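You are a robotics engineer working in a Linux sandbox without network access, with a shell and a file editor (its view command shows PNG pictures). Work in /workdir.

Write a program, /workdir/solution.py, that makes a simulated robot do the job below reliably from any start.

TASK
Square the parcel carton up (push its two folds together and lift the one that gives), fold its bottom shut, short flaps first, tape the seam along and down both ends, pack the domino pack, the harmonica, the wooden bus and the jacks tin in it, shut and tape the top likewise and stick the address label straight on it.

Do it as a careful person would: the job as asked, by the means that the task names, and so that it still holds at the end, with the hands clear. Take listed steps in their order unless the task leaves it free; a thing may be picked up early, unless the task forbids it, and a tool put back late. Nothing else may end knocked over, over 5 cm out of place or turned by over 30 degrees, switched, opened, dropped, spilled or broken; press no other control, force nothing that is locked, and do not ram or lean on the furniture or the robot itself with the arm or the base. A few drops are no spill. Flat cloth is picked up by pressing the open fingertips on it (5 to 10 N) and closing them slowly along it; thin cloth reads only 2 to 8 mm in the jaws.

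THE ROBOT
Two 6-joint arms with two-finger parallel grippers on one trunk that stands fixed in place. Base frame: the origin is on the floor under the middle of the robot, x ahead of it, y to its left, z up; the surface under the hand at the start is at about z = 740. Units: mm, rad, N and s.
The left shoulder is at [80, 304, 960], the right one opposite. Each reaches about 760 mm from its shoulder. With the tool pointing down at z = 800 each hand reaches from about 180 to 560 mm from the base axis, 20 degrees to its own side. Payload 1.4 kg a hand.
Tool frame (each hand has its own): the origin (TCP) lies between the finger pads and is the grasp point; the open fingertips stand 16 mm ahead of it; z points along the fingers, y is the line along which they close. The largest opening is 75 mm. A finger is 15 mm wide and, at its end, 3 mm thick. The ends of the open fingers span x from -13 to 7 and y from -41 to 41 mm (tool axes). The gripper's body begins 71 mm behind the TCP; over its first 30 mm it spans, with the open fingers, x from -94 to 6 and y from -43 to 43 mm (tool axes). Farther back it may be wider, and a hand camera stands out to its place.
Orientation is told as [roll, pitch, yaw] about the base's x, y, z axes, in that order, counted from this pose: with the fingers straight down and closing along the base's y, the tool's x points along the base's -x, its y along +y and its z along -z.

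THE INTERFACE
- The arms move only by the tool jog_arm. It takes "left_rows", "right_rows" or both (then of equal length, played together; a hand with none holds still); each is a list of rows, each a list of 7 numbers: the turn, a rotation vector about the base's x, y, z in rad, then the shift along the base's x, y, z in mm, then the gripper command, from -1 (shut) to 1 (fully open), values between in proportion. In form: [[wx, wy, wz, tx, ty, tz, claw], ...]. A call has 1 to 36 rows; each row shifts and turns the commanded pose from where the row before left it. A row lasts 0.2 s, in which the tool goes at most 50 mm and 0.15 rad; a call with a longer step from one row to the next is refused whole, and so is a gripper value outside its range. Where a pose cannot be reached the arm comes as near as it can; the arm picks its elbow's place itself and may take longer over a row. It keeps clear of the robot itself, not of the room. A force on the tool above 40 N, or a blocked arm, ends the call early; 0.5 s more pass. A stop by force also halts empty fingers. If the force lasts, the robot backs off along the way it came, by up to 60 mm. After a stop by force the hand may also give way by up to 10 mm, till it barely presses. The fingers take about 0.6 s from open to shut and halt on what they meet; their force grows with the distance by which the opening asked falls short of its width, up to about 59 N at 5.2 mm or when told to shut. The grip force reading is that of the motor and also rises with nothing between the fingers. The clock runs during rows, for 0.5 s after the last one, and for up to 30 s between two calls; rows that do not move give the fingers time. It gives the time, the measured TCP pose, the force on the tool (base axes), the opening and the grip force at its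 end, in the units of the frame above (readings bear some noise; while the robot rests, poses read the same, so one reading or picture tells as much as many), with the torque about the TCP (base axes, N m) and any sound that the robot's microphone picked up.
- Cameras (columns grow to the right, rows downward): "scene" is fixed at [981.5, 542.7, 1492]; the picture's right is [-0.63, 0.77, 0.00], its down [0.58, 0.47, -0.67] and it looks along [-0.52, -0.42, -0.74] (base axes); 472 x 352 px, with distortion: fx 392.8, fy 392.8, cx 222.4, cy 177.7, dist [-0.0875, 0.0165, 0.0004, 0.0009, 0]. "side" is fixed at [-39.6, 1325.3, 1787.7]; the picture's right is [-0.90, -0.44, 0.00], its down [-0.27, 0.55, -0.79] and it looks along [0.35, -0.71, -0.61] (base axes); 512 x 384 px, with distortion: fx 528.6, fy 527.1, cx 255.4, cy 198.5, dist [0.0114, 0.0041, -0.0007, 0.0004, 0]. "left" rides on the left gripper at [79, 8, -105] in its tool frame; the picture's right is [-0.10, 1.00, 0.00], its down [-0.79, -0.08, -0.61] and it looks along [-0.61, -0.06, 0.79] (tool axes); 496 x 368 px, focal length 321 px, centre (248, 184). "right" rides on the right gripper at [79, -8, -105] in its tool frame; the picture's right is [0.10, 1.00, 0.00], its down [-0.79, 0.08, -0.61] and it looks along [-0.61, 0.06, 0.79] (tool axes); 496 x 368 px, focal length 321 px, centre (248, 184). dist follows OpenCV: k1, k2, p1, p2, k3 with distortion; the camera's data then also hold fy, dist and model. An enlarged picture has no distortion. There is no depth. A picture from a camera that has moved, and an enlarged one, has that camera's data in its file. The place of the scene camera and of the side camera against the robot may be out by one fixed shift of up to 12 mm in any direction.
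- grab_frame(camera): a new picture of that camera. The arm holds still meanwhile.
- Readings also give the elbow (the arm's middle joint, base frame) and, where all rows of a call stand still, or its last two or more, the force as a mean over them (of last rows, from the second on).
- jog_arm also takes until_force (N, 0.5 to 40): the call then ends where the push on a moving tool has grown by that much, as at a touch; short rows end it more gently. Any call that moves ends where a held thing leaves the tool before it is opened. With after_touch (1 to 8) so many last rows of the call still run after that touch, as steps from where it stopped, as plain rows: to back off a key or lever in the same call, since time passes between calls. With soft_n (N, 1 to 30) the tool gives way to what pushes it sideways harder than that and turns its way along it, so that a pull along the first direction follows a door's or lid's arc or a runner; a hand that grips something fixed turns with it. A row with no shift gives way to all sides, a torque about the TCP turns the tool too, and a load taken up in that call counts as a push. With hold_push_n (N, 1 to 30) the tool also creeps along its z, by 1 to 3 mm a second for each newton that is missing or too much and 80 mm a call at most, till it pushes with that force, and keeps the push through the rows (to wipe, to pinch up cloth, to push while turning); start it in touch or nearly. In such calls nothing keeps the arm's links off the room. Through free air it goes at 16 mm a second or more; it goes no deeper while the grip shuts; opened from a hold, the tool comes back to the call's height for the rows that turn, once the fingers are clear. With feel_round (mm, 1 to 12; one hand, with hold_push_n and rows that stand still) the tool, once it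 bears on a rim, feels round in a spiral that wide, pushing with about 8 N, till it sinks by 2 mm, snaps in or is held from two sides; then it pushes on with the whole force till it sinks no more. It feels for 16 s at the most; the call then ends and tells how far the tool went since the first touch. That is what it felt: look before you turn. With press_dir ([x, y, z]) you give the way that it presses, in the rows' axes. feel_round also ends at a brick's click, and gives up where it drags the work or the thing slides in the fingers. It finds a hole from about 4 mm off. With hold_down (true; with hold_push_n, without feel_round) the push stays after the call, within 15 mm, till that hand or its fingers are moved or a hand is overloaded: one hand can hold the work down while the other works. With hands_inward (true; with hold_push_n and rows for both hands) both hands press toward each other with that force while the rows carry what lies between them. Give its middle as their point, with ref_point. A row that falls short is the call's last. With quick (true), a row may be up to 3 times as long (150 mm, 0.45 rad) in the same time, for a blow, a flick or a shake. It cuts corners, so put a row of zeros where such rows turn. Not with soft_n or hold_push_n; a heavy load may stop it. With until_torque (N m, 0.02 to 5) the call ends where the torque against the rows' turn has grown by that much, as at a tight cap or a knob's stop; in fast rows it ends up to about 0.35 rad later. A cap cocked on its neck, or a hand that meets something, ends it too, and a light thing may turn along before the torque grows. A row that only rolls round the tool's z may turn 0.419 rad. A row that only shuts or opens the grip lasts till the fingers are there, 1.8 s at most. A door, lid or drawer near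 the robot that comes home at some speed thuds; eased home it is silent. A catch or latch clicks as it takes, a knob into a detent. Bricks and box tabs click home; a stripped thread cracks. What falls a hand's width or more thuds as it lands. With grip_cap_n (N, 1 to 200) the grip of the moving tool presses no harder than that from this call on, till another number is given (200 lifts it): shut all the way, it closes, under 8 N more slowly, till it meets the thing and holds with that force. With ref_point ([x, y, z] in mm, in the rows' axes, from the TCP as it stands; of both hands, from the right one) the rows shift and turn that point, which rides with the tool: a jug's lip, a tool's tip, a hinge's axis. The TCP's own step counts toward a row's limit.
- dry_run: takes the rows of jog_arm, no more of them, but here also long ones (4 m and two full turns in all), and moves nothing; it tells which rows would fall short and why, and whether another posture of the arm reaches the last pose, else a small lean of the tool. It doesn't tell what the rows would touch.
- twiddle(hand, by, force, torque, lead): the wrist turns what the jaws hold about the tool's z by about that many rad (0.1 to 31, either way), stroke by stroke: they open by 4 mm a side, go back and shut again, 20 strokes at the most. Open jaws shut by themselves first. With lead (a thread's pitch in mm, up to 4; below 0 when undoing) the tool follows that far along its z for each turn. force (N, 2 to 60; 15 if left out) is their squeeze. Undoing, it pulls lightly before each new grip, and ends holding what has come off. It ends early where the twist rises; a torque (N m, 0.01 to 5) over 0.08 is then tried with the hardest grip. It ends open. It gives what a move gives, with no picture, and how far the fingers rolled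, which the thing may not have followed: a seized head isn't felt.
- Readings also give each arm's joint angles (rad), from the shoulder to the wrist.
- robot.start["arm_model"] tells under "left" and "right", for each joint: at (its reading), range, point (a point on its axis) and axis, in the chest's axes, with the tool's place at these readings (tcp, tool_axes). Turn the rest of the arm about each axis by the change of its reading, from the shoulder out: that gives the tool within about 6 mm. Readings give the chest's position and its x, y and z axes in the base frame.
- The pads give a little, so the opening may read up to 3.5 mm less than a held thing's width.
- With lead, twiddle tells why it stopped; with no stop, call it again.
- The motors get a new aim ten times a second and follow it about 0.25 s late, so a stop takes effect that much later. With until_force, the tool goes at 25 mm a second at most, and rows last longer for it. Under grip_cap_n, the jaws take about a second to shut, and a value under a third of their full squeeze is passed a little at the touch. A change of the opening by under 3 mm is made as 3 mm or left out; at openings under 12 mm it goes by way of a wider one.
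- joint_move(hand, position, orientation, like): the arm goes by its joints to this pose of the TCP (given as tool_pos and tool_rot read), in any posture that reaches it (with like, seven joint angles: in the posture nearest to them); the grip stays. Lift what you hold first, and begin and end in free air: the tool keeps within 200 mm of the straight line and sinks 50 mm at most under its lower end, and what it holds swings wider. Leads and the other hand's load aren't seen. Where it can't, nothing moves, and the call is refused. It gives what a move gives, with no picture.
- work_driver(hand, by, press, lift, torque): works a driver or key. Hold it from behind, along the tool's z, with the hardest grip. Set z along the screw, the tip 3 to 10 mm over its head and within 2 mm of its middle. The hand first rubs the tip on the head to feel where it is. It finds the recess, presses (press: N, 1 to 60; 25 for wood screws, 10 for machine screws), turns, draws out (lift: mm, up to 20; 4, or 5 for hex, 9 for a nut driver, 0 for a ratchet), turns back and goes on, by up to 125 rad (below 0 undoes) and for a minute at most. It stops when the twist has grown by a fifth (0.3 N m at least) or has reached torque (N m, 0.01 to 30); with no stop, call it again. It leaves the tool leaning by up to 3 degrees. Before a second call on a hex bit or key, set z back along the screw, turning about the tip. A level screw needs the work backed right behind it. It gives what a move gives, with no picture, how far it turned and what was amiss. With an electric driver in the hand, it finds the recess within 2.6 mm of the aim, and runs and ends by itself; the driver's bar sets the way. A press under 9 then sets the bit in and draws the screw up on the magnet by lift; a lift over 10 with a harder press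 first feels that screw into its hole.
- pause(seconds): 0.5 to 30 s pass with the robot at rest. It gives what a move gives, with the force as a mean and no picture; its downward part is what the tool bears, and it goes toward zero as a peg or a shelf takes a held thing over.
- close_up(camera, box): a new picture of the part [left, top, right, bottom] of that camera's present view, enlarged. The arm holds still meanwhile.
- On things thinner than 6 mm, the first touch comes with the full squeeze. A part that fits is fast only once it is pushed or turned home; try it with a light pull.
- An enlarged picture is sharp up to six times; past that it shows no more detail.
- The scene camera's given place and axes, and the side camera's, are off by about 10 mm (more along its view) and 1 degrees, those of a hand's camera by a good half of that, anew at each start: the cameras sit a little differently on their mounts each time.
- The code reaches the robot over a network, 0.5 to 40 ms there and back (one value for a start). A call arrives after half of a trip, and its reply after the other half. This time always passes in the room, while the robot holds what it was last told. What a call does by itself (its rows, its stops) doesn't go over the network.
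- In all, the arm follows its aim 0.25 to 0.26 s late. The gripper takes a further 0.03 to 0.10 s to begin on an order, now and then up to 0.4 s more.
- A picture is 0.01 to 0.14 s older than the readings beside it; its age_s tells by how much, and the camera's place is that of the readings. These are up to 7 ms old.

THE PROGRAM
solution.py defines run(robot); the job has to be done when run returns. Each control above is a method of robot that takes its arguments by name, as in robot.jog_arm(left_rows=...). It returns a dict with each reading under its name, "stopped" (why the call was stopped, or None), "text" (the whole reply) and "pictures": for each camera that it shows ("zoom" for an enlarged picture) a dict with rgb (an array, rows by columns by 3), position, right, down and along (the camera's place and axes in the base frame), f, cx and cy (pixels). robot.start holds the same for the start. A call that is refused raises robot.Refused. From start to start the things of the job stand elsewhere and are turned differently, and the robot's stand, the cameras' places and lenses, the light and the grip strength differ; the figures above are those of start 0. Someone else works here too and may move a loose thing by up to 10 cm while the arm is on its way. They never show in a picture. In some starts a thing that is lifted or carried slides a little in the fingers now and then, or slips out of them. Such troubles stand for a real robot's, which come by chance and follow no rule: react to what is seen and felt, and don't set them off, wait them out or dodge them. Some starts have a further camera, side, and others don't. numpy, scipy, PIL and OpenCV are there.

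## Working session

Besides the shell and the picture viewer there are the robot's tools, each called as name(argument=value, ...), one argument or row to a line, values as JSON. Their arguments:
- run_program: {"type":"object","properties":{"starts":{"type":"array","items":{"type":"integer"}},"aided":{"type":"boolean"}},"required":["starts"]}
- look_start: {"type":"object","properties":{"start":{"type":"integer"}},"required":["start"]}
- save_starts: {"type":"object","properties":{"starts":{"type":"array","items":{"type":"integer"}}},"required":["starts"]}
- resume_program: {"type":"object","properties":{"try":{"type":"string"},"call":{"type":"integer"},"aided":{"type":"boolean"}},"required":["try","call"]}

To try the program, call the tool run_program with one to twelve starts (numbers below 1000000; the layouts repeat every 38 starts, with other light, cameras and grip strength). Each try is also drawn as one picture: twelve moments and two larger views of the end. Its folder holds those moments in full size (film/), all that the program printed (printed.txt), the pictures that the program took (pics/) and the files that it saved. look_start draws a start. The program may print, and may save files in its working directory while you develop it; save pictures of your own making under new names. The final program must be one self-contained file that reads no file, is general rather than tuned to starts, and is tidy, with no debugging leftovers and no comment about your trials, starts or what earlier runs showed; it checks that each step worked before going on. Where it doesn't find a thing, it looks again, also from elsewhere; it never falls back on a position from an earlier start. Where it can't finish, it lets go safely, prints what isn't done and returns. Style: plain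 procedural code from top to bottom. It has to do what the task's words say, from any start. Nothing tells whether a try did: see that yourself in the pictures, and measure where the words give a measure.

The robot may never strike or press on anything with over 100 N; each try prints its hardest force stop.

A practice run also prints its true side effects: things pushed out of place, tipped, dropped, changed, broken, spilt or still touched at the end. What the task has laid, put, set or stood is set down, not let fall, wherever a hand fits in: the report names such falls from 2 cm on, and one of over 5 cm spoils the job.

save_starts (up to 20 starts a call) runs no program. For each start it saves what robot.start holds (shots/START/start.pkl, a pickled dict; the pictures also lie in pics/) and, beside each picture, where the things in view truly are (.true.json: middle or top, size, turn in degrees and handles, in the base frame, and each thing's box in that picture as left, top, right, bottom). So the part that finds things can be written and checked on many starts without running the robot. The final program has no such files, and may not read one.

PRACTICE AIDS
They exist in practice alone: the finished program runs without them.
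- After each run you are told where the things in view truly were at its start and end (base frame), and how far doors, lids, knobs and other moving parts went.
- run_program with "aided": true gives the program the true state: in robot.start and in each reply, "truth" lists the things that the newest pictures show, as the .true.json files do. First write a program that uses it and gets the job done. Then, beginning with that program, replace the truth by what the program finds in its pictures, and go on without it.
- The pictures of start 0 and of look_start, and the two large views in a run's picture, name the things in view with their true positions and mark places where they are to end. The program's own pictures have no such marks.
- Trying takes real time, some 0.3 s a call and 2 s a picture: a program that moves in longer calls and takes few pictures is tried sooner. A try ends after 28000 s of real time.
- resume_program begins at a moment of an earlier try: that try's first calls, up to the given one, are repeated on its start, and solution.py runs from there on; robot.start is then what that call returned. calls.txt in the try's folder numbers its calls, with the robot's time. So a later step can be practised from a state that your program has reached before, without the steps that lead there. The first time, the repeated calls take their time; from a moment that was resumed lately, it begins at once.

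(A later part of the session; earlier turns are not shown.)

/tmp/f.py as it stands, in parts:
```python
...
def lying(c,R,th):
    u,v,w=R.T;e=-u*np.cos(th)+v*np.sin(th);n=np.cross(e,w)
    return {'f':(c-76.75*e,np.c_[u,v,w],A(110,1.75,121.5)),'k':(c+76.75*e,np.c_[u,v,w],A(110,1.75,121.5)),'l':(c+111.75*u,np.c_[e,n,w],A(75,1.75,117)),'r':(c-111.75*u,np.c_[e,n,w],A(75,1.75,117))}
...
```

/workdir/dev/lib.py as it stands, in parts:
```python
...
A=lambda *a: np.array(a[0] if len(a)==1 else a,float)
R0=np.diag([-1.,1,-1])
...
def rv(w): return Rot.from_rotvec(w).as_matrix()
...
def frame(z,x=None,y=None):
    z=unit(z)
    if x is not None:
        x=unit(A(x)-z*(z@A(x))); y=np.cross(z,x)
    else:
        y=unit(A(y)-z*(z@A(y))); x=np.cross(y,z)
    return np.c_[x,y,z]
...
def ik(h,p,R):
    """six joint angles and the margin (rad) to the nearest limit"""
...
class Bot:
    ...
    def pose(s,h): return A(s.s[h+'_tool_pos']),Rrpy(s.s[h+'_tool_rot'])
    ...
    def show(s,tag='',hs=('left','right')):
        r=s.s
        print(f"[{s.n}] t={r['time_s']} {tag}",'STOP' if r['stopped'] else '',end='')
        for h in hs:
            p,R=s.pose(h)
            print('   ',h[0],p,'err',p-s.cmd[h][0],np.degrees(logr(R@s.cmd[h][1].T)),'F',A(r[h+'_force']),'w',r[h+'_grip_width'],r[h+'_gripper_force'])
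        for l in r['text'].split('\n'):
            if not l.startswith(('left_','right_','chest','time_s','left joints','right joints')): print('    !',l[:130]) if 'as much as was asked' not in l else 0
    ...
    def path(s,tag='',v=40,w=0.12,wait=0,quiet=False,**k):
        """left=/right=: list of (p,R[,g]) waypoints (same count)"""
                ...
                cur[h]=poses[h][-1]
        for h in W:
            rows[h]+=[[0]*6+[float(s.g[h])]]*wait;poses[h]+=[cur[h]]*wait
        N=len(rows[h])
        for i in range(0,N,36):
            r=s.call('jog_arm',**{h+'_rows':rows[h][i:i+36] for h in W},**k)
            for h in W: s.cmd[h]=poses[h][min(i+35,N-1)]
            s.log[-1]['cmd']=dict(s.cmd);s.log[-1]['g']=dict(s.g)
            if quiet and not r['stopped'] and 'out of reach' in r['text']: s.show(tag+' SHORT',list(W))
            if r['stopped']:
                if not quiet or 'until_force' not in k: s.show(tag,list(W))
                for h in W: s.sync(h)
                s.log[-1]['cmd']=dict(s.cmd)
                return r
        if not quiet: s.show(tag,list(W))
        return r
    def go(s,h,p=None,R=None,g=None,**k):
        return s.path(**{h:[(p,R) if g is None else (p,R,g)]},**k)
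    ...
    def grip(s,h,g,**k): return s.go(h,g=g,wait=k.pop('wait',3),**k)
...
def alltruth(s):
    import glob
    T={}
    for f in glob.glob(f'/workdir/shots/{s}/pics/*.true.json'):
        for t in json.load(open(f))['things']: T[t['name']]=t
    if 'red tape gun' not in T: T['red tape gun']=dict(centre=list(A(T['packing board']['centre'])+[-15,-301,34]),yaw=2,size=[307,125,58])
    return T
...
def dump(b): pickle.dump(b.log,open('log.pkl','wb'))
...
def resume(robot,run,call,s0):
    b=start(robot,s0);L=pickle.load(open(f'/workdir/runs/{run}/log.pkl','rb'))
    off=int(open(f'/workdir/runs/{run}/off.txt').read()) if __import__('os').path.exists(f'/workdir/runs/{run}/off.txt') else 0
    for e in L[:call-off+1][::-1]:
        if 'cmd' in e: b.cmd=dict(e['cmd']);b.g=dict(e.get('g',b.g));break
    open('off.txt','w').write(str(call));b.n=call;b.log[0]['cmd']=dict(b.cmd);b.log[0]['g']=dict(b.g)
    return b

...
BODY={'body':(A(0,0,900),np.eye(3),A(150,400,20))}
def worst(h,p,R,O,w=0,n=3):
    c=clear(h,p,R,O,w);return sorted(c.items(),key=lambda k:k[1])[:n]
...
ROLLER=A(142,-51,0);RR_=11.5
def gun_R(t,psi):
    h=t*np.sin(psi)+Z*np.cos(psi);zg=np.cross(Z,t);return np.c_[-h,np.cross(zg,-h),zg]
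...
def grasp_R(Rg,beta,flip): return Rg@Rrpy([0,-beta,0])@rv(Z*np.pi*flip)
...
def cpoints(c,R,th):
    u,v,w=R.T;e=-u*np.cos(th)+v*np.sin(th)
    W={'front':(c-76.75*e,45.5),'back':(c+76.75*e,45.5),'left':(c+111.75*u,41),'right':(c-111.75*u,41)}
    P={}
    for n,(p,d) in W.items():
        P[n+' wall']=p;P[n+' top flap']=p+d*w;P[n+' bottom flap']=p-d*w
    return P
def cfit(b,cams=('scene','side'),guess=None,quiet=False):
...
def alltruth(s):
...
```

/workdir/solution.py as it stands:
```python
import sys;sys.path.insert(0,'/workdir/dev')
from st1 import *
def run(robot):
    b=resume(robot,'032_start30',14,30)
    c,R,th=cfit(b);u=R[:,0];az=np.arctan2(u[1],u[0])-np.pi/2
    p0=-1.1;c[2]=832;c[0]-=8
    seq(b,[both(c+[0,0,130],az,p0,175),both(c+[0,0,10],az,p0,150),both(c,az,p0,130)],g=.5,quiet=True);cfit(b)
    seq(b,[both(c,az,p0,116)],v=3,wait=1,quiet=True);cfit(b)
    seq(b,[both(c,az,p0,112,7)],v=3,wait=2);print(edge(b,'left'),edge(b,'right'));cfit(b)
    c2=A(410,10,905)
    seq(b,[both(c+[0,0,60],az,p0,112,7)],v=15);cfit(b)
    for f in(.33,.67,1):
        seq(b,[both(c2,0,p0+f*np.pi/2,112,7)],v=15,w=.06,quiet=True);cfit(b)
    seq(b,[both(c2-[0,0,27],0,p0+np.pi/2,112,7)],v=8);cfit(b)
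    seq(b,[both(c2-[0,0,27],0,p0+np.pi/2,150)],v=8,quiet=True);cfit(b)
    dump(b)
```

```bash
cd /workdir; cat runs/025_start29/solution.py; cat > /tmp/g.py <<'E'
import sys;sys.path.insert(0,'/workdir/dev')
from st1 import *
def tpath(c,az,top,beta,gx=-55,ps=(0,.2,.6)):
    t=A(np.cos(az),np.sin(az),0);c=A(c[0],c[1],top);out=[]
    for a,z,psi in((-150,-50,ps[0]),(-125,-50,ps[0]),(-125,12,ps[1]),(0,12,ps[1]),(125,12,ps[2]),(125,-50,ps[2]),(125,-50,.3)):
        Rg=gun_R(t,psi);P=c+t*a+Z*z
        out.append((P+Rg@(A(gx,-21,0)-ROLLER),grasp_R(Rg,beta,1)))
    return out
for top in(920,845):
  for beta in(-.3,0,.3):
    print('top',top,'beta',beta)
    for az in(90,105,120,135,150,180):
        print('  az',az,end=': ')
        for cx in(400,450,500,550):
            print(' |',end='')
            for cy in(-100,0,100):
                print('%5.2f'%min(ik('right',p,R)[1] for p,R in tpath((cx,cy),np.radians(az),top,beta)),end='')
        print()
E
python /tmp/g.py
```

```text
import sys;sys.path.insert(0,'/workdir/dev')
from lib import *
def run(robot):
    b=start(robot)
    c,Rg=gunT(b,None);G=A(-58,-21,-6)
    R=grasp_R(Rg,.35,0);p=c+Rg@G
    b.path(right=[(p+[0,0,120],R,.4),(p,R)],left=[([300,330,960],R0),(None,None)],quiet=True)
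    b.grip('right',-1,wait=5)
    b.by('right',[0,0,60],v=15);gunT(b)
    Rg2=rv(Z*-.8);p2=A(350,-60,778-6+14);R2=grasp_R(Rg2,.35,0)
    b.go('right',p2+[0,0,45],R2,v=30,quiet=True);gunT(b)
    touch(b,'right',[0,0,-70],6);b.grip('right',.4,quiet=True);b.by('right',[0,0,110],quiet=True)
    c,Rg=gunT(b)
    G=A(-50,-21,-6);R=grasp_R(Rg,.2,1);p=c+Rg@G;print(ik('right',p,R))
    b.path(right=turn_path(R2,R,'right',p+[0,0,110]),quiet=True)
    b.go('right',p,R,v=20);b.grip('right',-1,wait=5);gunT(b)
    b.by('right',[0,0,80],v=15);gunT(b)
    t=A(np.cos(2.2),np.sin(2.2),0);P=A(450,-130,760+11.5+50)
    Rg=gun_R(t,-.1);pp=P+Rg@(G-ROLLER);RR=grasp_R(Rg,.2,1)
    b.by('right',[0,0,150],quiet=True)
    b.path(right=turn_path(R,RR,'right',pp+[0,0,30],8)+[(pp,RR)]);gunT(b)
    b.pic('scene','s1');b.zoom('scene',P,60,'s2');b.pic('right','s3');b.zoom('side',P,60,'s4')
    dump(b)
top 920 beta -0.3
  az 90:  | 0.03 0.05-0.58 | 0.15 0.09-0.69 | 0.16 0.13-0.84 | 0.20-0.31-1.03
  az 105:  | 0.08 0.16 0.13 | 0.15 0.17 0.14 | 0.18 0.21-0.30 | 0.24 0.27-0.45
  az 120:  | 0.07 0.15 0.20 | 0.12 0.19 0.25 | 0.19 0.25 0.33 | 0.26 0.34 0.42
  az 135:  | 0.01 0.14 0.24 | 0.10 0.21 0.31 | 0.16 0.26 0.40 | 0.18 0.30 0.46
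  az 150:  |-0.08 0.13 0.25 | 0.04 0.16 0.27 | 0.10 0.17 0.30 | 0.08 0.19 0.26
  az 180:  |-1.51-0.18 0.05 |-1.60-0.30-0.44 |-1.59-0.72-0.84 |-1.54-1.18-1.29
top 920 beta 0
  az 90:  | 0.34 0.15-0.92 | 0.44-0.30-1.04 | 0.53-0.45-1.21 | 0.43-0.64-1.40
  az 105:  | 0.45 0.47-0.41 | 0.60 0.56-0.50 | 0.74 0.54-0.63 | 0.84 0.29-0.78
  az 120:  | 0.62 0.66 0.58 | 0.73 0.78 0.49 | 0.75 0.86 0.34 | 0.78 0.92 0.04
  az 135:  | 0.46 0.74 0.85 | 0.54 0.74 0.89 | 0.62 0.76 0.92 | 0.66 0.79 0.73
  az 150:  | 0.27 0.57 0.76 | 0.32 0.62 0.77 | 0.41 0.62 0.60 | 0.35 0.31-0.13
  az 180:  | 0.03 0.22 0.26 | 0.02-0.07-0.47 |-0.50-0.61-0.85 |-0.92-1.03-1.27
top 920 beta 0.3
  az 90:  |-0.25-1.04-1.98 |-0.31-1.06-1.98 |-0.42-1.15-2.05 |-0.59-1.31-2.19
  az 105:  | 0.43-0.35-1.12 | 0.52-0.39-1.16 | 0.60-0.49-1.25 | 0.45-0.63-1.38
  az 120:  | 0.59 0.54-0.46 | 0.71 0.64-0.50 | 0.82 0.57-0.58 | 0.92 0.39-0.70
  az 135:  | 0.72 0.74 0.60 | 0.73 0.86 0.56 | 0.73 0.84 0.46 | 0.44 0.45 0.16
  az 150:  | 0.53 0.73 0.89 | 0.53 0.72 0.55 | 0.23 0.26-0.26 |-0.49-0.47-0.61
  az 180:  |-0.51-0.40-0.55 |-0.91-0.79-0.92 |-1.34-1.21-1.34 |-1.81-1.67-1.79
top 845 beta -0.3
  az 90:  |-0.54-0.52-0.50 |-0.39-0.37-0.61 |-0.27-0.24-0.76 |-0.15-0.12-0.94
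  az 105:  |-0.41-0.35-0.26 |-0.29-0.24-0.15 |-0.17-0.12-0.04 |-0.05-0.01-0.36
  az 120:  |-0.34-0.25-0.14 |-0.22-0.14-0.04 |-0.12-0.03 0.07 |-0.03 0.10 0.19
  az 135:  |-0.40-0.18-0.05 |-0.33-0.12 0.06 |-0.25-0.05 0.16 |-0.17 0.03 0.24
  az 150:  |-0.63-0.30-0.06 |-0.53-0.25-0.01 |-0.44-0.19 0.04 |-0.35-0.12 0.10
  az 180:  |-2.11-0.84-0.40 |-1.99-0.82-0.42 |-1.89-0.81-0.83 |-1.78-1.18-1.28
top 845 beta 0
  az 90:  | 0.10 0.22-0.75 | 0.26 0.25-0.87 | 0.45-0.28-1.04 | 0.49-0.47-1.23
  az 105:  | 0.25 0.32-0.15 | 0.43 0.46-0.34 | 0.48 0.50-0.46 | 0.55 0.56-0.61
  az 120:  | 0.38 0.46 0.49 | 0.41 0.50 0.55 | 0.44 0.57 0.60 | 0.49 0.66 0.41
  az 135:  | 0.27 0.42 0.55 | 0.31 0.44 0.63 | 0.33 0.47 0.68 | 0.37 0.51 0.73
  az 150:  | 0.07 0.32 0.46 | 0.14 0.33 0.48 | 0.25 0.36 0.51 | 0.31 0.40 0.28
  az 180:  |-0.13 0.02 0.30 |-0.02 0.14-0.34 |-0.38-0.48-0.72 |-0.79-0.90-1.14
top 845 beta 0.3
  az 90:  | 0.30-0.75-1.69 | 0.36-0.78-1.70 | 0.17-0.89-1.78 |-0.33-1.05-1.92
  az 105:  | 0.43 0.33-0.85 | 0.52 0.23-0.90 | 0.60-0.09-0.99 | 0.68-0.38-1.13
  az 120:  | 0.59 0.54 0.05 | 0.71 0.64-0.25 | 0.82 0.73-0.33 | 0.92 0.73-0.45
  az 135:  | 0.52 0.74 0.72 | 0.60 0.86 0.81 | 0.70 0.93 0.77 | 0.73 0.73 0.56
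  az 150:  | 0.31 0.64 0.93 | 0.35 0.69 0.81 | 0.42 0.61 0.39 |-0.26-0.26-0.40
  az 180:  |-0.25 0.18-0.32 |-0.65-0.54-0.69 |-1.08-0.96-1.10 |-1.55-1.43-1.55
```

```bash
cd /workdir; cat > /tmp/g.py <<'E'
import sys;sys.path.insert(0,'/workdir/dev')
from st1 import *
def m1(c,az,top,beta,a,z,psi,gx=-55):
    t=A(np.cos(az),np.sin(az),0);Rg=gun_R(t,psi);P=A(c[0],c[1],top)+t*a+Z*z
    return ik('right',P+Rg@(A(gx,-21,0)-ROLLER),grasp_R(Rg,beta,0))[1]
def mm(c,az,top,beta):
    m=9
    for a,z,ps in((125,-45,(.45,)),(-125,-45,(-.3,0,.3)),(-125,12,(0,.3,.6,.9)),(0,12,(.2,.5,.8,1.1)),(125,12,(.3,.6,.9,1.2))):
        m=min(m,max(m1(c,az,top,beta,a,z,p) for p in ps))
        if m<-.3: break
    return m
res=[]
for beta in(0,.3,.6,.9):
  for az in range(0,360,15):
    for cx in(400,470,540):
      for cy in(-200,-100,0,100):
        m=mm((cx,cy),np.radians(az),920,beta)
        if m>-.3: res.append((round(m,2),round(mm((cx,cy),np.radians(az),845,beta),2),beta,az,cx,cy))
res.sort(reverse=True)
for r in res[:25]: print(r)
E
python /tmp/g.py
```

```text
(np.float64(0.23), np.float64(0.23), 0.6, 180, 470, -100)
(np.float64(0.21), np.float64(0.21), 0.6, 195, 400, 0)
(np.float64(0.21), np.float64(0.08), 0.3, 165, 400, -200)
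(np.float64(0.17), np.float64(0.17), 0.6, 165, 400, -200)
(np.float64(0.17), np.float64(0.17), 0.3, 180, 470, -100)
(np.float64(0.16), np.float64(0.16), 0.6, 165, 470, -200)
(np.float64(0.15), np.float64(0.15), 0.3, 195, 400, 0)
(np.float64(0.13), np.float64(0.42), 0.9, 195, 400, -100)
(np.float64(0.12), np.float64(0.12), 0.6, 180, 400, -100)
(np.float64(0.1), np.float64(0.1), 0.3, 165, 470, -200)
(np.float64(0.07), np.float64(0.14), 0.9, 195, 400, 0)
(np.float64(0.07), np.float64(0.07), 0.3, 180, 400, -100)
(np.float64(0.06), np.float64(0.06), 0.9, 165, 470, -200)
(np.float64(0.05), np.float64(0.05), 0.3, 165, 540, -200)
(np.float64(0.01), np.float64(0.31), 0.6, 195, 400, -100)
(np.float64(-0.0), np.float64(-0.0), 0.9, 180, 400, -100)
(np.float64(-0.03), np.float64(0.15), 0.9, 180, 470, -100)
(np.float64(-0.05), np.float64(-0.05), 0.9, 165, 400, -200)
(np.float64(-0.09), np.float64(0.19), 0.9, 180, 400, -200)
(np.float64(-0.16), np.float64(-0.16), 0.6, 180, 470, 0)
(np.float64(-0.2), np.float64(0.1), 0.6, 180, 400, -200)
(np.float64(-0.2), np.float64(-0.2), 0.6, 165, 540, -100)
(np.float64(-0.25), np.float64(-0.25), 0.3, 195, 400, 100)
(np.float64(-0.27), np.float64(-0.12), 0.6, 195, 400, 100)
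(np.float64(-0.28), np.float64(0.11), 0.3, 195, 400, -100)
```

```bash
cd /workdir; cat > /tmp/g.py <<'E'
import sys;sys.path.insert(0,'/workdir/dev')
from st1 import *
def q1(c,az,top,beta,a,z,psi,gx=-55):
    t=A(np.cos(az),np.sin(az),0);Rg=gun_R(t,psi);P=A(c[0],c[1],top)+t*a+Z*z
    return ik('right',P+Rg@(A(gx,-21,0)-ROLLER),grasp_R(Rg,beta,0))
ST=((125,-45,(.45,)),(-125,-45,(-.3,0,.15,.3)),(-125,12,(0,.3,.6,.9)),(0,12,(.2,.5,.8,1.1)),(125,12,(.3,.6,.9,1.2)))
def mm(c,az,top,beta):
    m=9
    for a,z,ps in ST:
        m=min(m,max(q1(c,az,top,beta,a,z,p)[1] for p in ps))
        if m<-.1: break
    return m
for cx in(380,420,460,500):
  for cy in(-200,-150,-100,-50,0,50):
    r=max((min(mm((cx,cy),np.radians(az),top,beta) for top in(920,845)),az,beta) for az in range(160,210,4) for beta in(.3,.45,.6,.75))
    print('%5.2f az%d b%.2f'%r,end=' | ')
  print(cx)
np.set_printoptions(precision=2)
for top in(920,845):
  for a,z,ps in ST:
    p=max(ps,key=lambda p:q1((460,-100),np.radians(180),top,.6,a,z,p)[1]);print(top,a,z,p,q1((460,-100),np.radians(180),top,.6,a,z,p))
E
python /tmp/g.py
```

```text
 0.26 az168 b0.60 |  0.26 az176 b0.60 |  0.37 az188 b0.75 |  0.36 az196 b0.45 |  0.33 az200 b0.45 |  0.13 az200 b0.60 | 380
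 0.33 az172 b0.75 |  0.39 az180 b0.60 |  0.37 az184 b0.60 |  0.31 az192 b0.45 |  0.13 az192 b0.60 | -0.03 az196 b0.30 | 420
 0.36 az172 b0.45 |  0.39 az176 b0.45 |  0.22 az184 b0.30 |  0.12 az184 b0.60 | -0.05 az188 b0.45 | -0.13 az188 b0.45 | 460
 0.31 az168 b0.45 |  0.18 az172 b0.60 |  0.07 az176 b0.45 | -0.09 az176 b0.60 | -0.11 az180 b0.75 | -0.11 az184 b0.75 | 500
920 125 -45 0.45 (array([ 0.2 , -0.48,  2.37,  0.59,  0.7 ,  1.84]), np.float64(0.2145981398222776))
920 -125 -45 0.3 (array([0.08, 0.76, 0.87, 1.1 , 0.63, 1.7 ]), np.float64(0.35931694297452843))
920 -125 12 0.9 (array([0.11, 0.08, 2.  , 0.07, 0.69, 1.68]), np.float64(0.3809695069489203))
920 0 12 1.1 (array([ 0.2 , -0.54,  2.7 , -0.21,  0.78,  1.7 ]), np.float64(0.3577075593921486))
920 125 12 0.3 (array([ 0.16, -0.28,  1.95,  0.96,  0.67,  1.83]), np.float64(0.23199606103193382))
845 125 -45 0.45 (array([ 0.2 , -0.39,  2.63,  0.24,  0.7 ,  1.84]), np.float64(0.2145981398222776))
845 -125 -45 0.3 (array([0.08, 0.75, 1.19, 0.8 , 0.63, 1.7 ]), np.float64(0.35931694297452843))
845 -125 12 0.9 (array([ 0.11,  0.21,  2.19, -0.24,  0.69,  1.68]), np.float64(0.3809695069489203))
845 0 12 0.8 (array([ 0.16, -0.24,  2.53, -0.08,  0.72,  1.74]), np.float64(0.3215453919300868))
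845 125 12 0.3 (array([ 0.16, -0.28,  2.25,  0.67,  0.67,  1.83]), np.float64(0.23199606103193382))
```

```bash
cd /workdir
python - <<'E'
import sys;sys.path.insert(0,'/workdir/dev')
from st1 import *
o=[]
for s in range(38):
    T=alltruth(s);c=T['packing board']['centre'];o.append((int(c[0]),int(c[1]),s,round(T['packing board']['yaw']+90)))
print(sorted(o))
E
```

```text
[(351, 45, 14, -1), (401, -73, 29, 0), (403, -80, 35, 2), (405, -70, 18, 0), (405, 80, 31, 0), (406, -9, 37, 0), (410, 39, 20, -1), (410, 84, 21, 0), (412, 78, 1, 0), (418, -73, 36, -1), (419, 79, 12, -2), (420, -70, 2, 1), (452, -13, 25, 0), (455, -120, 23, 0), (455, -81, 11, 0), (455, -70, 24, 0), (455, 30, 4, 0), (455, 30, 30, 0), (456, -111, 19, 1), (456, -20, 26, 0), (458, -68, 8, -1), (460, -10, 22, 0), (463, 96, 32, -1), (467, 84, 10, -1), (488, 37, 5, 0), (496, -107, 27, 0), (499, -84, 9, -1), (505, -70, 16, 0), (505, -20, 28, 0), (505, 30, 13, 0), (506, -6, 3, 0), (507, 94, 7, 1), (508, 79, 15, 0), (509, -33, 17, -1), (511, 28, 6, 1), (516, -71, 34, 0), (518, 73, 0, 1), (541, 23, 33, -1)]
```

```bash
cd /workdir; cat >> dev/st1.py <<'E'
L0=np.c_[Y,Z,X]
def corners(th,closed=0):
    e=A(-np.cos(th),np.sin(th),0)
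    return A([s*78.5*e+t*111.75*X+k*Z for s in(-1,1) for t in(-1,1) for k in((-121.5,121.5) if not closed else (-49,121.5))])
def flip_pose(xy,phi,al,th,gam,sg,depth=22,off=0,lead=0,lift=0):
    """tool pose on the back bottom flap; returns pose, carton centre and axes"""
    Rc=rv(Z*al)@rv(Y*phi)@L0
    g=76.75*A(-np.cos(th),np.sin(th),0)+A(off,0,-121.5+depth)
    z=749+lift-(corners(th)@Rc.T)[:,2].min()+(Rc@g)[2]
    p=A(xy[0],xy[1],z);Rl=rv(Z*al)@rv(Y*(phi+lead))@L0
    return (p,Rl@frame(A(np.sin(gam),0,np.cos(gam)),y=sg*Y)),p-Rc@g,Rc
E
cat > /tmp/g.py <<'E'
import sys;sys.path.insert(0,'/workdir/dev')
from st1 import *
sys.path.insert(0,'/tmp');from f import lying
th=np.radians(77)
for gam in(.3,.5,.7):
 for sg in(1,-1):
  print('gam',gam,'sg',sg)
  for xb,yb in((410,-80),(410,80),(455,-120),(455,30),(510,-100),(510,90)):
    c=A(xb,yb+55,826);O=lying(c,L0,th);O.pop('k');O.update(BODY)
    p0=A(xb-100,yb+38)
    P=[flip_pose(p0,0,0,th,gam,sg)]+[flip_pose(xy,ph,al,th,gam,sg) for xy,ph,al in(((330,yb+20),.6,0),((400,yb),1.,0),((470,yb-20),1.57,0),((450,yb-80),1.57,-.7),((420,-140),1.57,-1.48))]
    print('  ',xb,yb,[round(float(ik('right',*w[0])[1]),2) for w in P],worst('right',*P[0][0],O,40,2))
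E
python /tmp/g.py
```

```text
gam 0.3 sg 1
   410 -80 [-0.67, 0.05, 0.11, 0.22, -0.44, -0.68] [('body', -58), ('r', 9)]
   410 80 [-0.03, -0.19, -0.2, -0.11, -0.83, -0.68] [('body', -46), ('r', 9)]
   455 -120 [-0.67, 0.14, 0.21, 0.23, -0.33, -0.68] [('body', -35), ('r', 9)]
   455 30 [-0.13, -0.13, -0.12, -0.02, -0.73, -0.68] [('body', -14), ('r', 9)]
   510 -100 [-0.37, 0.09, 0.16, 0.24, -0.39, -0.68] [('r', 9), ('body', 16)]
   510 90 [0.13, -0.2, -0.21, -0.25, -0.85, -0.68] [('r', 9), ('body', 35)]
gam 0.3 sg -1
   410 -80 [-0.32, 0.74, 0.84, 0.09, 0.4, 0.46] [('body', -58), ('r', 51)]
   410 80 [0.21, 0.82, 0.63, -0.66, 0.04, 0.46] [('body', -58), ('r', 51)]
   455 -120 [-0.4, 0.63, 0.85, 0.13, 0.4, 0.46] [('body', -42), ('r', 51)]
   455 30 [0.09, 0.85, 0.74, -0.44, 0.3, 0.46] [('body', -29), ('r', 51)]
   510 -100 [-0.21, 0.68, 0.85, 0.11, 0.4, 0.46] [('body', 5), ('r', 51)]
   510 90 [0.33, 0.81, 0.56, -0.71, -0.18, 0.46] [('body', 18), ('r', 51)]
gam 0.5 sg 1
   410 -80 [-0.73, 0.15, 0.18, 0.27, -0.43, -0.67] [('body', -52), ('r', -2)]
   410 80 [-0.09, -0.06, -0.13, -0.1, -0.83, -0.67] [('body', -31), ('r', -2)]
   455 -120 [-0.66, 0.24, 0.29, 0.33, -0.31, -0.67] [('body', -22), ('r', -2)]
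   455 30 [-0.17, -0.01, -0.06, -0.0, -0.73, -0.67] [('r', -2), ('body', 0)]
   510 -100 [-0.36, 0.19, 0.23, 0.32, -0.37, -0.67] [('r', -2), ('body', 32)]
   510 90 [0.1, -0.07, -0.15, -0.12, -0.85, -0.67] [('r', -2), ('body', 50)]
gam 0.5 sg -1
   410 -80 [-0.46, 0.6, 0.98, 0.26, 0.67, 0.74] [('body', -58), ('r', 31)]
   410 80 [0.11, 1.0, 0.91, -0.41, 0.6, 0.74] [('body', -58), ('r', 31)]
   455 -120 [-0.54, 0.51, 0.92, 0.24, 0.64, 0.74] [('body', -43), ('r', 31)]
   455 30 [-0.01, 0.95, 0.96, -0.02, 0.66, 0.74] [('body', -27), ('r', 31)]
   510 -100 [-0.3, 0.55, 0.96, 0.25, 0.66, 0.74] [('body', 5), ('r', 31)]
   510 90 [0.24, 0.99, 0.86, -0.45, 0.59, 0.74] [('body', 20), ('r', 31)]
gam 0.7 sg 1
   410 -80 [-0.7, 0.21, 0.22, 0.3, -0.45, -0.69] [('body', -35), ('r', -2)]
   410 80 [-0.12, 0.01, -0.1, -0.12, -0.85, -0.69] [('body', -12), ('r', -2)]
   455 -120 [-0.58, 0.3, 0.35, 0.41, -0.32, -0.69] [('r', -2), ('body', -1)]
   455 30 [-0.18, 0.05, -0.02, -0.01, -0.75, -0.69] [('r', -2), ('body', 20)]
   510 -100 [-0.3, 0.25, 0.28, 0.36, -0.39, -0.69] [('r', -2), ('body', 54)]
   510 90 [0.09, 0.0, -0.11, -0.14, -0.87, -0.69] [('r', -2), ('body', 53)]
gam 0.7 sg -1
   410 -80 [-0.6, 0.49, 0.95, 0.4, 0.94, 1.02] [('body', -58), ('r', 21)]
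   410 80 [0.01, 0.98, 1.12, 0.18, 0.97, 1.02] [('body', -53), ('r', 21)]
   455 -120 [-0.64, 0.42, 0.86, 0.33, 0.89, 1.02] [('body', -40), ('r', 21)]
   455 30 [-0.09, 0.8, 1.14, 0.45, 0.99, 1.02] [('body', -20), ('r', 21)]
   510 -100 [-0.36, 0.45, 0.91, 0.37, 0.92, 1.02] [('body', 10), ('r', 21)]
   510 90 [0.16, 1.02, 1.08, 0.08, 0.96, 1.02] [('r', 21), ('body', 28)]
```

```bash
cd /workdir; cat >> dev/st1.py <<'E'
def fl_pose(xy,phi,al,th,tilt,gam=.7,free=56,lift=0,g0=None,pts=None):
    """crease at xy, carton tilted by phi, flap held at the slope tilt; TCP free mm from the crease"""
    Rc=rv(Z*al)@rv(Y*phi)@L0;Rl=rv(Z*al)@rv(Y*tilt)@L0
    g=76.75*A(-np.cos(th),np.sin(th),0)+A(0,0,-45.5)
    z=749+lift-(corners(th)@Rc.T)[:,2].min()+(Rc@g)[2]
    k=A(xy[0],xy[1],z)
    return k-Rl[:,2]*free-Rl[:,0]*10,Rl@frame(A(np.sin(gam),0,np.cos(gam)),y=-Y)
E
cat > solution.py <<'E'
import sys;sys.path.insert(0,'/workdir/dev')
from st1 import *
def run(robot):
    b=resume(robot,'032_start30',14,30)
    c,R,th=cfit(b);u,v,w=R.T;al=np.arctan2(w[1],w[0])
    k=cpoints(c,R,th)['back bottom flap']
    p1,R1=fl_pose(k,0,al,th,.65,free=52)
    p0=p1.copy();p0[2]=k[2]+6
    p0=p0-w*10
    b.path(right=[(p0-w*45-u*40+Z*60,R1,.5),(p0-w*35-u*20,R1),(p0,R1)]);cfit(b)
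    p2,R2=fl_pose(k+w*8,.03,al,th,.65,free=52)
    b.path(right=[(p0+Z*4,R1,0),(p0+Z*8,R1,-.4),((p0+p2)/2+Z*4,R1,-.8),(p2,R2,-1)],wait=4);cfit(b)
    for xy,ph,a,tl in(((400,50),.35,0,.8),((370,30),.6,0,1.0),((430,20),1.0,0,1.3),((490,0),1.57,0,1.57),((460,-70),1.57,-.7,1.57),((420,-137),1.57,-1.48,1.57)):
        q=b.cmd['right'];p,Rr=fl_pose(xy,ph,a,th,tl,free=52,lift=1)
        if 'last' in dir():
            W=[fl_pose(A(last[0])*(1-f)+A(xy)*f,*(A(last[1:3])*(1-f)+A(ph,a)*f),th,last[3]*(1-f)+tl*f,free=52,lift=1) for f in(.25,.5,.75,1)]
        else: W=[(p,Rr)]
        last=(xy,ph,a,tl)
        b.path(right=W,v=15,w=.08);cfit(b)
    b.grip('right',0,quiet=True);b.go('right',b.cmd['right'][0]+Z*60,quiet=True);cfit(b)
    dump(b)
E
```

```text
(no output)
```

resume_program(
  try="032_start30",
  call=14,
  aided=true,
)

```text
start 30: the program ran to its end; ended at 55 s after 30 calls; force stops 0; side effects: none; picture: runs/041_start30/film.png
truly, at the start (base frame, mm): parcel carton middle [455.0, 105.0, 751.0], turned -90.0 degrees; domino pack middle [321.0, 433.0, 763.0], turned -67.0 degrees; parcel carton inside top [415.0, 105.0, 827.0], turned -90.0 degrees; harmonica middle [335.0, 315.0, 759.0], turned -93.0 degrees; wooden bus middle [419.0, -409.0, 764.0], turned 57.0 degrees; jacks tin middle [406.0, 328.0, 763.0], turned -79.0 degrees; address label middle [523.0, 340.0, 824.0], turned -90.0 degrees; parcel carton back bottom flap middle [371.0, -45.0, 760.0], turned to 0.0 degrees (shut 90.0, open 0.0); parcel carton right bottom flap middle [375.0, -80.0, 753.0], turned to -0.0 degrees (shut 90.0, open 0.0); parcel carton front bottom flap middle [371.0, 105.0, 751.0], turned to 0.0 degrees (shut 90.0, open 0.0); parcel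 carton back wall middle [455.0, -45.0, 760.0], turned to 178.0 degrees (shut 90.0, open 0.0); parcel carton left bottom flap middle [375.0, 140.0, 757.0], turned to 0.0 degrees (shut 90.0, open 0.0); parcel carton right wall middle [455.0, -80.0, 753.0], turned to 2.0 degrees (shut 90.0, open 0.0); packing board middle [455.0, 30.0, 744.0], turned -90.0 degrees; parcel carton left wall middle [455.0, 140.0, 757.0], turned to 2.0 degrees (shut 90.0, open 0.0); parcel carton back top flap middle [539.0, -45.0, 760.0], turned to 0.0 degrees (shut 90.0, open 0.0)
truly, at the end (base frame, mm): parcel carton middle [465.0, 106.0, 751.0], turned -93.0 degrees; domino pack middle [321.0, 433.0, 763.0], turned -68.0 degrees; harmonica middle [335.0, 315.0, 759.0], turned -93.0 degrees; wooden bus middle [419.0, -409.0, 764.0], turned 57.0 degrees; jacks tin middle [406.0, 328.0, 763.0], turned -79.0 degrees; address label middle [523.0, 340.0, 824.0], turned -90.0 degrees; parcel carton back bottom flap middle [379.0, 77.0, 901.0], turned to -0.0 degrees (shut 90.0, open 0.0); parcel carton back wall middle [463.0, 72.0, 901.0], turned to 102.9 degrees (shut 90.0, open 0.0); parcel carton right bottom flap middle [378.0, -17.0, 825.0], turned to 1.5 degrees (shut 90.0, open 0.0); parcel carton left bottom flap middle [390.0, 205.0, 826.0], turned to 0.2 degrees (shut 90.0, open 0.0); parcel carton front bottom flap middle [381.0, 110.0, 751.0], turned to -0.0 degrees (shut 90.0, open 0.0); parcel carton right wall middle [458.0, -23.0, 825.0], turned to 77.1 degrees (shut 90.0, open 0.0); parcel carton left wall middle [470.0, 201.0, 826.0], turned to 77.1 degrees (shut 90.0, open 0.0); parcel carton back top flap middle [547.0, 68.0, 901.0], turned to 0.0 degrees (shut 90.0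, open 0.0); packing board middle [455.0, 30.0, 744.0], turned -90.0 degrees; parcel carton right top flap middle [537.0, -27.0, 825.0], turned to -0.0 degrees (shut 90.0, open 0.0)
truly, parts that move: parcel carton back bottom flap turns from 90 (shut) to 0 (open) degrees: 0 at the start, 0 to 0 on the way, -0 at the end; parcel carton right bottom flap turns from 90 (shut) to 0 (open) degrees: -0 at the start, -0 to 1.5 on the way, 1.5 at the end; parcel carton front bottom flap turns from 90 (shut) to 0 (open) degrees: 0 at the start, 0 to 0 on the way, -0 at the end; parcel carton back wall turns from 90 (shut) to 0 (open) degrees: 178 at the start, 102.9 to 178 on the way, 102.9 at the end; parcel carton left bottom flap turns from 90 (shut) to 0 (open) degrees: 0 at the start, 0 to 0.2 on the way, 0.2 at the end; parcel carton right wall turns from 90 (shut) to 0 (open) degrees: 2 at the start, 2 to 77.1 on the way, 77.1 at the end; parcel carton left wall turns from 90 (shut) to 0 (open) degrees: 2 at the start, 2 to 77.1 on the way, 77.1 at the end; parcel carton back top flap turns from 90 (shut) to 0 (open) degrees: 0 at the start, 0 to 0 on the way, 0 at the end
  CARTON [463.6  89.1 825.8] u [  5. 100.   0.] w [100.  -5.   0.] th 77.1 e1 Kb=-0 Kt=0 fb=-0 lb=0 rb=2 rt=-0
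[17] t=37.6      r [345.7 -21.6 954.4] err [-19.6 -88.6  47.9] [ 22.   24.5 -22.6] F [  8.1 -12.    1.3] w 54.8 0.0
    ! right hand out of reach, approached as far as the arm can: row 15 (row 15: the arm would meet the other arm; short by 6.0 mm and 0
  CARTON [463.6  89.1 825.8] u [  5. 100.   0.] w [100.  -5.   0.] th 77.1 e1 Kb=-0 Kt=0 fb=-0 lb=0 rb=2 rt=-0
[20] t=39.8      r [349.   -5.9 982. ] err [-34.3 -72.   45.3] [ 21.6  27.  -16.9] F [-1.1 -0.4 -0.4] w 0.0 41.4
  CARTON [463.6  89.1 825.8] u [  5. 100.   0.] w [100.  -5.   0.] th 77.1 e1 Kb=-0 Kt=0 fb=-0 lb=0 rb=2 rt=-0
[23] t=41.1      r [ 329.3  -32.6 1032.9] err [-34.5 -72.6  46.2] [ 17.2  28.2 -19.2] F [-0.8  0.3 -1.3] w 0.0 41.7
  CARTON [463.6  89.1 825.8] u [  5. 100.   0.] w [100.  -5.   0.] th 77.1 e1 Kb=-0 Kt=0 fb=-0 lb=0 rb=2 rt=-0
[26] t=42.5      r [ 308.7  -52.  1058.4] err [-33.2 -72.   45.4] [ 13.1  28.1 -22.3] F [ 0.6  0.5 -0.8] w 0.0 41.6
  CARTON [463.6  89.1 825.8] u [  5. 100.   0.] w [100.  -5.   0.] th 77.1 e1 Kb=-0 Kt=0 fb=-0 lb=0 rb=2 rt=-0
[29] t=44.6      r [ 382.2  -62.  1068. ] err [-33.9 -72.   45.6] [  5.9  28.1 -25.4] F [-2.5 -0.4 -1.5] w 0.0 41.6
  CARTON [463.6  89.1 825.8] u [  5. 100.   0.] w [100.  -5.   0.] th 77.1 e1 Kb=-0 Kt=0 fb=-0 lb=0 rb=2 rt=-0
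[32] t=46.8      r [ 453.   -80.9 1016.3] err [-37.  -70.9  47.2] [ -1.   27.8 -26.3] F [-0.1  0.5  0.7] w 0.0 42.1
  CARTON [463.6  89.1 825.8] u [  5. 100.   0.] w [100.  -5.   0.] th 77.1 e1 Kb=-0 Kt=0 fb=-0 lb=0 rb=2 rt=-0
[35] t=49.7      r [ 417.3 -148.9 1016.2] err [-36.2 -71.3  47.1] [ 17.8  22.7 -25.5] F [ 2.7 -0.7  1. ] w 0.0 41.2
  CARTON [463.6  89.1 825.8] u [  5. 100.   0.] w [100.  -5.   0.] th 77.1 e1 Kb=-0 Kt=0 fb=-0 lb=0 rb=2 rt=-0
[38] t=52.6      r [ 376.1 -208.9 1016.8] err [-33.9 -71.   47.7] [ 28.4   3.3 -25.2] F [ 0.9 -0.5  1.6] w 0.0 41.2
  CARTON [463.6  89.2 825.8] u [  5. 100.   0.] w [100.  -5.   0.] th 77.1 e1 Kb=-0 Kt=0 fb=-0 lb=0 rb=2
  CARTON [463.6  89.1 825.8] u [  5. 100.   0.] w [100.  -5.   0.] th 77.1 e1 Kb=-0 Kt=0 fb=-0 lb=0 rb=2 rt=-0
```

```bash
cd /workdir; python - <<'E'
s=open('dev/lib.py').read()
s=s.replace("""            if quiet and not r['stopped'] and 'out of reach' in r['text']: s.show(tag+' SHORT',list(W))
""","""            if 'out of reach' in r['text']:
                s.show(tag+' SHORT',list(W));print([l for l in r['text'].split('\\n') if 'out of reach' in l][0][50:330])
                if max(np.linalg.norm(s.pose(h)[0]-s.cmd[h][0]) for h in W)>25: dump(s);raise SystemExit
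""")
open('dev/lib.py','w').write(s)
s=open('solution.py').read()
s=s.replace("    p1,R1=fl_pose(k,0","    b.go('left',[300,330,980],R0,quiet=True)\n    p1,R1=fl_pose(k,0")
open('solution.py','w').write(s)
E
```

```text
(no output)
```

resume_program(
  try="032_start30",
  call=14,
  aided=true,
)

```text
start 30: the program ran to its end; ended at 60 s after 31 calls; force stops 0; side effects: none; picture: runs/042_start30/film.png
truly, at the start (base frame, mm): parcel carton middle [455.0, 105.0, 751.0], turned -90.0 degrees; domino pack middle [321.0, 433.0, 763.0], turned -67.0 degrees; parcel carton inside top [415.0, 105.0, 827.0], turned -90.0 degrees; harmonica middle [335.0, 315.0, 759.0], turned -93.0 degrees; wooden bus middle [419.0, -409.0, 764.0], turned 57.0 degrees; jacks tin middle [406.0, 328.0, 763.0], turned -79.0 degrees; address label middle [523.0, 340.0, 824.0], turned -90.0 degrees; parcel carton back bottom flap middle [371.0, -45.0, 760.0], turned to 0.0 degrees (shut 90.0, open 0.0); parcel carton right bottom flap middle [375.0, -80.0, 753.0], turned to -0.0 degrees (shut 90.0, open 0.0); parcel carton front bottom flap middle [371.0, 105.0, 751.0], turned to 0.0 degrees (shut 90.0, open 0.0); parcel carton back wall middle [455.0, -45.0, 760.0], turned to 178.0 degrees (shut 90.0, open 0.0); parcel carton left bottom flap middle [375.0, 140.0, 757.0], turned to 0.0 degrees (shut 90.0, open 0.0); parcel carton right wall middle [455.0, -80.0, 753.0], turned to 2.0 degrees (shut 90.0, open 0.0); packing board middle [455.0, 30.0, 744.0], turned -90.0 degrees; parcel carton left wall middle [455.0, 140.0, 757.0], turned to 2.0 degrees (shut 90.0, open 0.0); parcel carton back top flap middle [539.0, -45.0, 760.0], turned to 0.0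 degrees (shut 90.0, open 0.0)
truly, at the end (base frame, mm): parcel carton middle [465.0, 26.0, 870.0], turned -176.0 degrees; domino pack middle [321.0, 433.0, 763.0], turned -68.0 degrees; parcel carton inside top [470.0, -51.0, 910.0], turned -176.0 degrees; harmonica middle [335.0, 315.0, 759.0], turned -93.0 degrees; wooden bus middle [419.0, -409.0, 764.0], turned 57.0 degrees; jacks tin middle [406.0, 328.0, 763.0], turned -79.0 degrees; address label middle [523.0, 340.0, 824.0], turned -90.0 degrees; parcel carton back bottom flap middle [426.0, -124.0, 954.0], turned to -1.3 degrees (shut 90.0, open 0.0); parcel carton right bottom flap middle [333.0, -56.0, 950.0], turned to -0.7 degrees (shut 90.0, open 0.0); parcel carton back wall middle [426.0, -123.0, 870.0], turned to 109.0 degrees (shut 90.0, open 0.0); parcel carton front bottom flap middle [465.0, 26.0, 954.0], turned to -0.0 degrees (shut 90.0, open 0.0); parcel carton left bottom flap middle [557.0, -42.0, 950.0], turned to 0.2 degrees (shut 90.0, open 0.0); parcel carton right wall middle [334.0, -56.0, 870.0], turned to 71.0 degrees (shut 90.0, open 0.0); parcel carton left wall middle [557.0, -42.0, 870.0], turned to 71.0 degrees (shut 90.0, open 0.0); parcel carton back top flap middle [426.0, -123.0, 787.0], turned to -0.1 degrees (shut 90.0, open 0.0); parcel carton right top flap middle [335.0, -56.0, 791.0], turned to 1.3 degrees (shut 90.0, open 0.0)
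truly, parts that move: parcel carton back bottom flap turns from 90 (shut) to 0 (open) degrees: 0 at the start, -17.1 to 5.8 on the way, -1.3 at the end; parcel carton right bottom flap turns from 90 (shut) to 0 (open) degrees: -0 at the start, -0.7 to 1.5 on the way, -0.7 at the end; parcel carton front bottom flap turns from 90 (shut) to 0 (open) degrees: 0 at the start, 0 to 0 on the way, -0 at the end; parcel carton back wall turns from 90 (shut) to 0 (open) degrees: 178 at the start, 102.9 to 178 on the way, 109 at the end; parcel carton left bottom flap turns from 90 (shut) to 0 (open) degrees: 0 at the start, 0 to 0.2 on the way, 0.2 at the end; parcel carton right wall turns from 90 (shut) to 0 (open) degrees: 2 at the start, 2 to 77.1 on the way, 71 at the end; parcel carton left wall turns from 90 (shut) to 0 (open) degrees: 2 at the start, 2 to 77.1 on the way, 71 at the end; parcel carton back top flap turns from 90 (shut) to 0 (open) degrees: 0 at the start, -1.3 to 0.1 on the way, -0.1 at the end
  CARTON [463.6  89.1 825.8] u [  5. 100.   0.] w [100.  -5.   0.] th 77.1 e1 Kb=-0 Kt=0 fb=-0 lb=0 rb=2 rt=-0
[18] t=42.7      r [366.8  64.9 905.5] err [ 1.5 -2.1 -1. ] [ 0.6 -0.3 -0.3] F [-1.5 -1.3  0.5] w 55.9 0.0
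  CARTON [463.6  89.1 825.8] u [  5. 100.   0.] w [100.  -5.   0.] th 77.1 e1 Kb=-0 Kt=0 fb=-0 lb=0 rb=2 rt=-0
[21] t=44.9      r [388.6  63.1 941.3] err [ 5.3 -3.   4.6] [-0.1 -2.7 -0.6] F [ 0.8 -0.6 -1.5] w 3.3 22.1
  CARTON [477.   96.7 837.8] u [13. 99.  0.] w [ 97. -13. -23.] th 60.6 e1 Kb=-17 Kt=0 fb=-0 lb=0 rb=1 rt=1
[24] t=46.2      r [367.3  39.4 986.7] err [ 3.5 -0.6 -0. ] [ 0.2 -1.  -0. ] F [ 0.2  0.7 -1.2] w 3.0 18.9
  CARTON [416.2  87.8 867.5] u [  6. 100.   0.] w [ 84.  -5. -55.] th 57.8 e1 Kb=-9 Kt=0 fb=-0 lb=0 rb=1 rt=1
[27] t=47.5      r [ 344.6   20.8 1012.2] err [ 2.7  0.8 -0.8] [ 0.4 -0.9 -0.2] F [ 1.4  1.3 -1.3] w 3.0 18.8
  CARTON [363.3  68.8 883. ] u [  6. 100.  -0.] w [ 68.  -5. -73.] th 59.9 e1 Kb=-8 Kt=0 fb=-0 lb=0 rb=1 rt=1
[30] t=49.7      r [ 417.2   11.9 1023.1] err [1.1 1.9 0.7] [ 0.5 -0.9 -0.4] F [-3.1 -1.4 -1.4] w 3.0 19.2
  CARTON [393.5  55.7 891.5] u [  5. 100.  -2.] w [ 42.  -4. -91.] th 62.8 e1 Kb=-7 Kt=0 fb=-0 lb=0 rb=1 rt=1
[33] t=51.8      r [501.1  -4.5 981. ] err [11.1  5.5 11.9] [ 1.9 -3.7 -0.3] F [-0.1 -0.2  6.8] w 3.0 19.0
  CARTON [442.5  45.4 870.4] u [  5. 100.   0.] w [   0.    0. -100.] th 58.9 e1 Kb=6 Kt=0 fb=-0 lb=0 rb=-1 rt=1
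[36] t=54.8      r [465.2 -73.8 978.4] err [11.7  3.8  9.3] [ 0.9 -3.8  0.7] F [3.6 1.2 4.8] w 3.0 19.3
  CARTON [444.2   3.1 870.7] u [64. 77.  0.] w [   0.    0. -100.] th 59.1 e1 Kb=3 Kt=-1 fb=-0 lb=0 rb=-1 rt=1
[39] t=57.7      r [ 422.3 -133.3  977.8] err [12.3  4.6  8.7] [ 1.2 -3.5 -0.2] F [ 1.8 -0.1  2.4] w 3.0 19.6
  CARTON [445.5 -49.5 872.8] u [100.   7.   0.] w [   0.    3. -100.] th 71.1 e1 Kb=-1 Kt=-0 fb=-0 lb=0 rb=-1 rt=1
  CARTON [445.6 -48.7 870.4] u [100.   7.   0.] w [   0.   -0. -100.] th 71.0 e1 Kb=-1 Kt=-0 fb=-0 lb=0 rb=-1 rt=1
```

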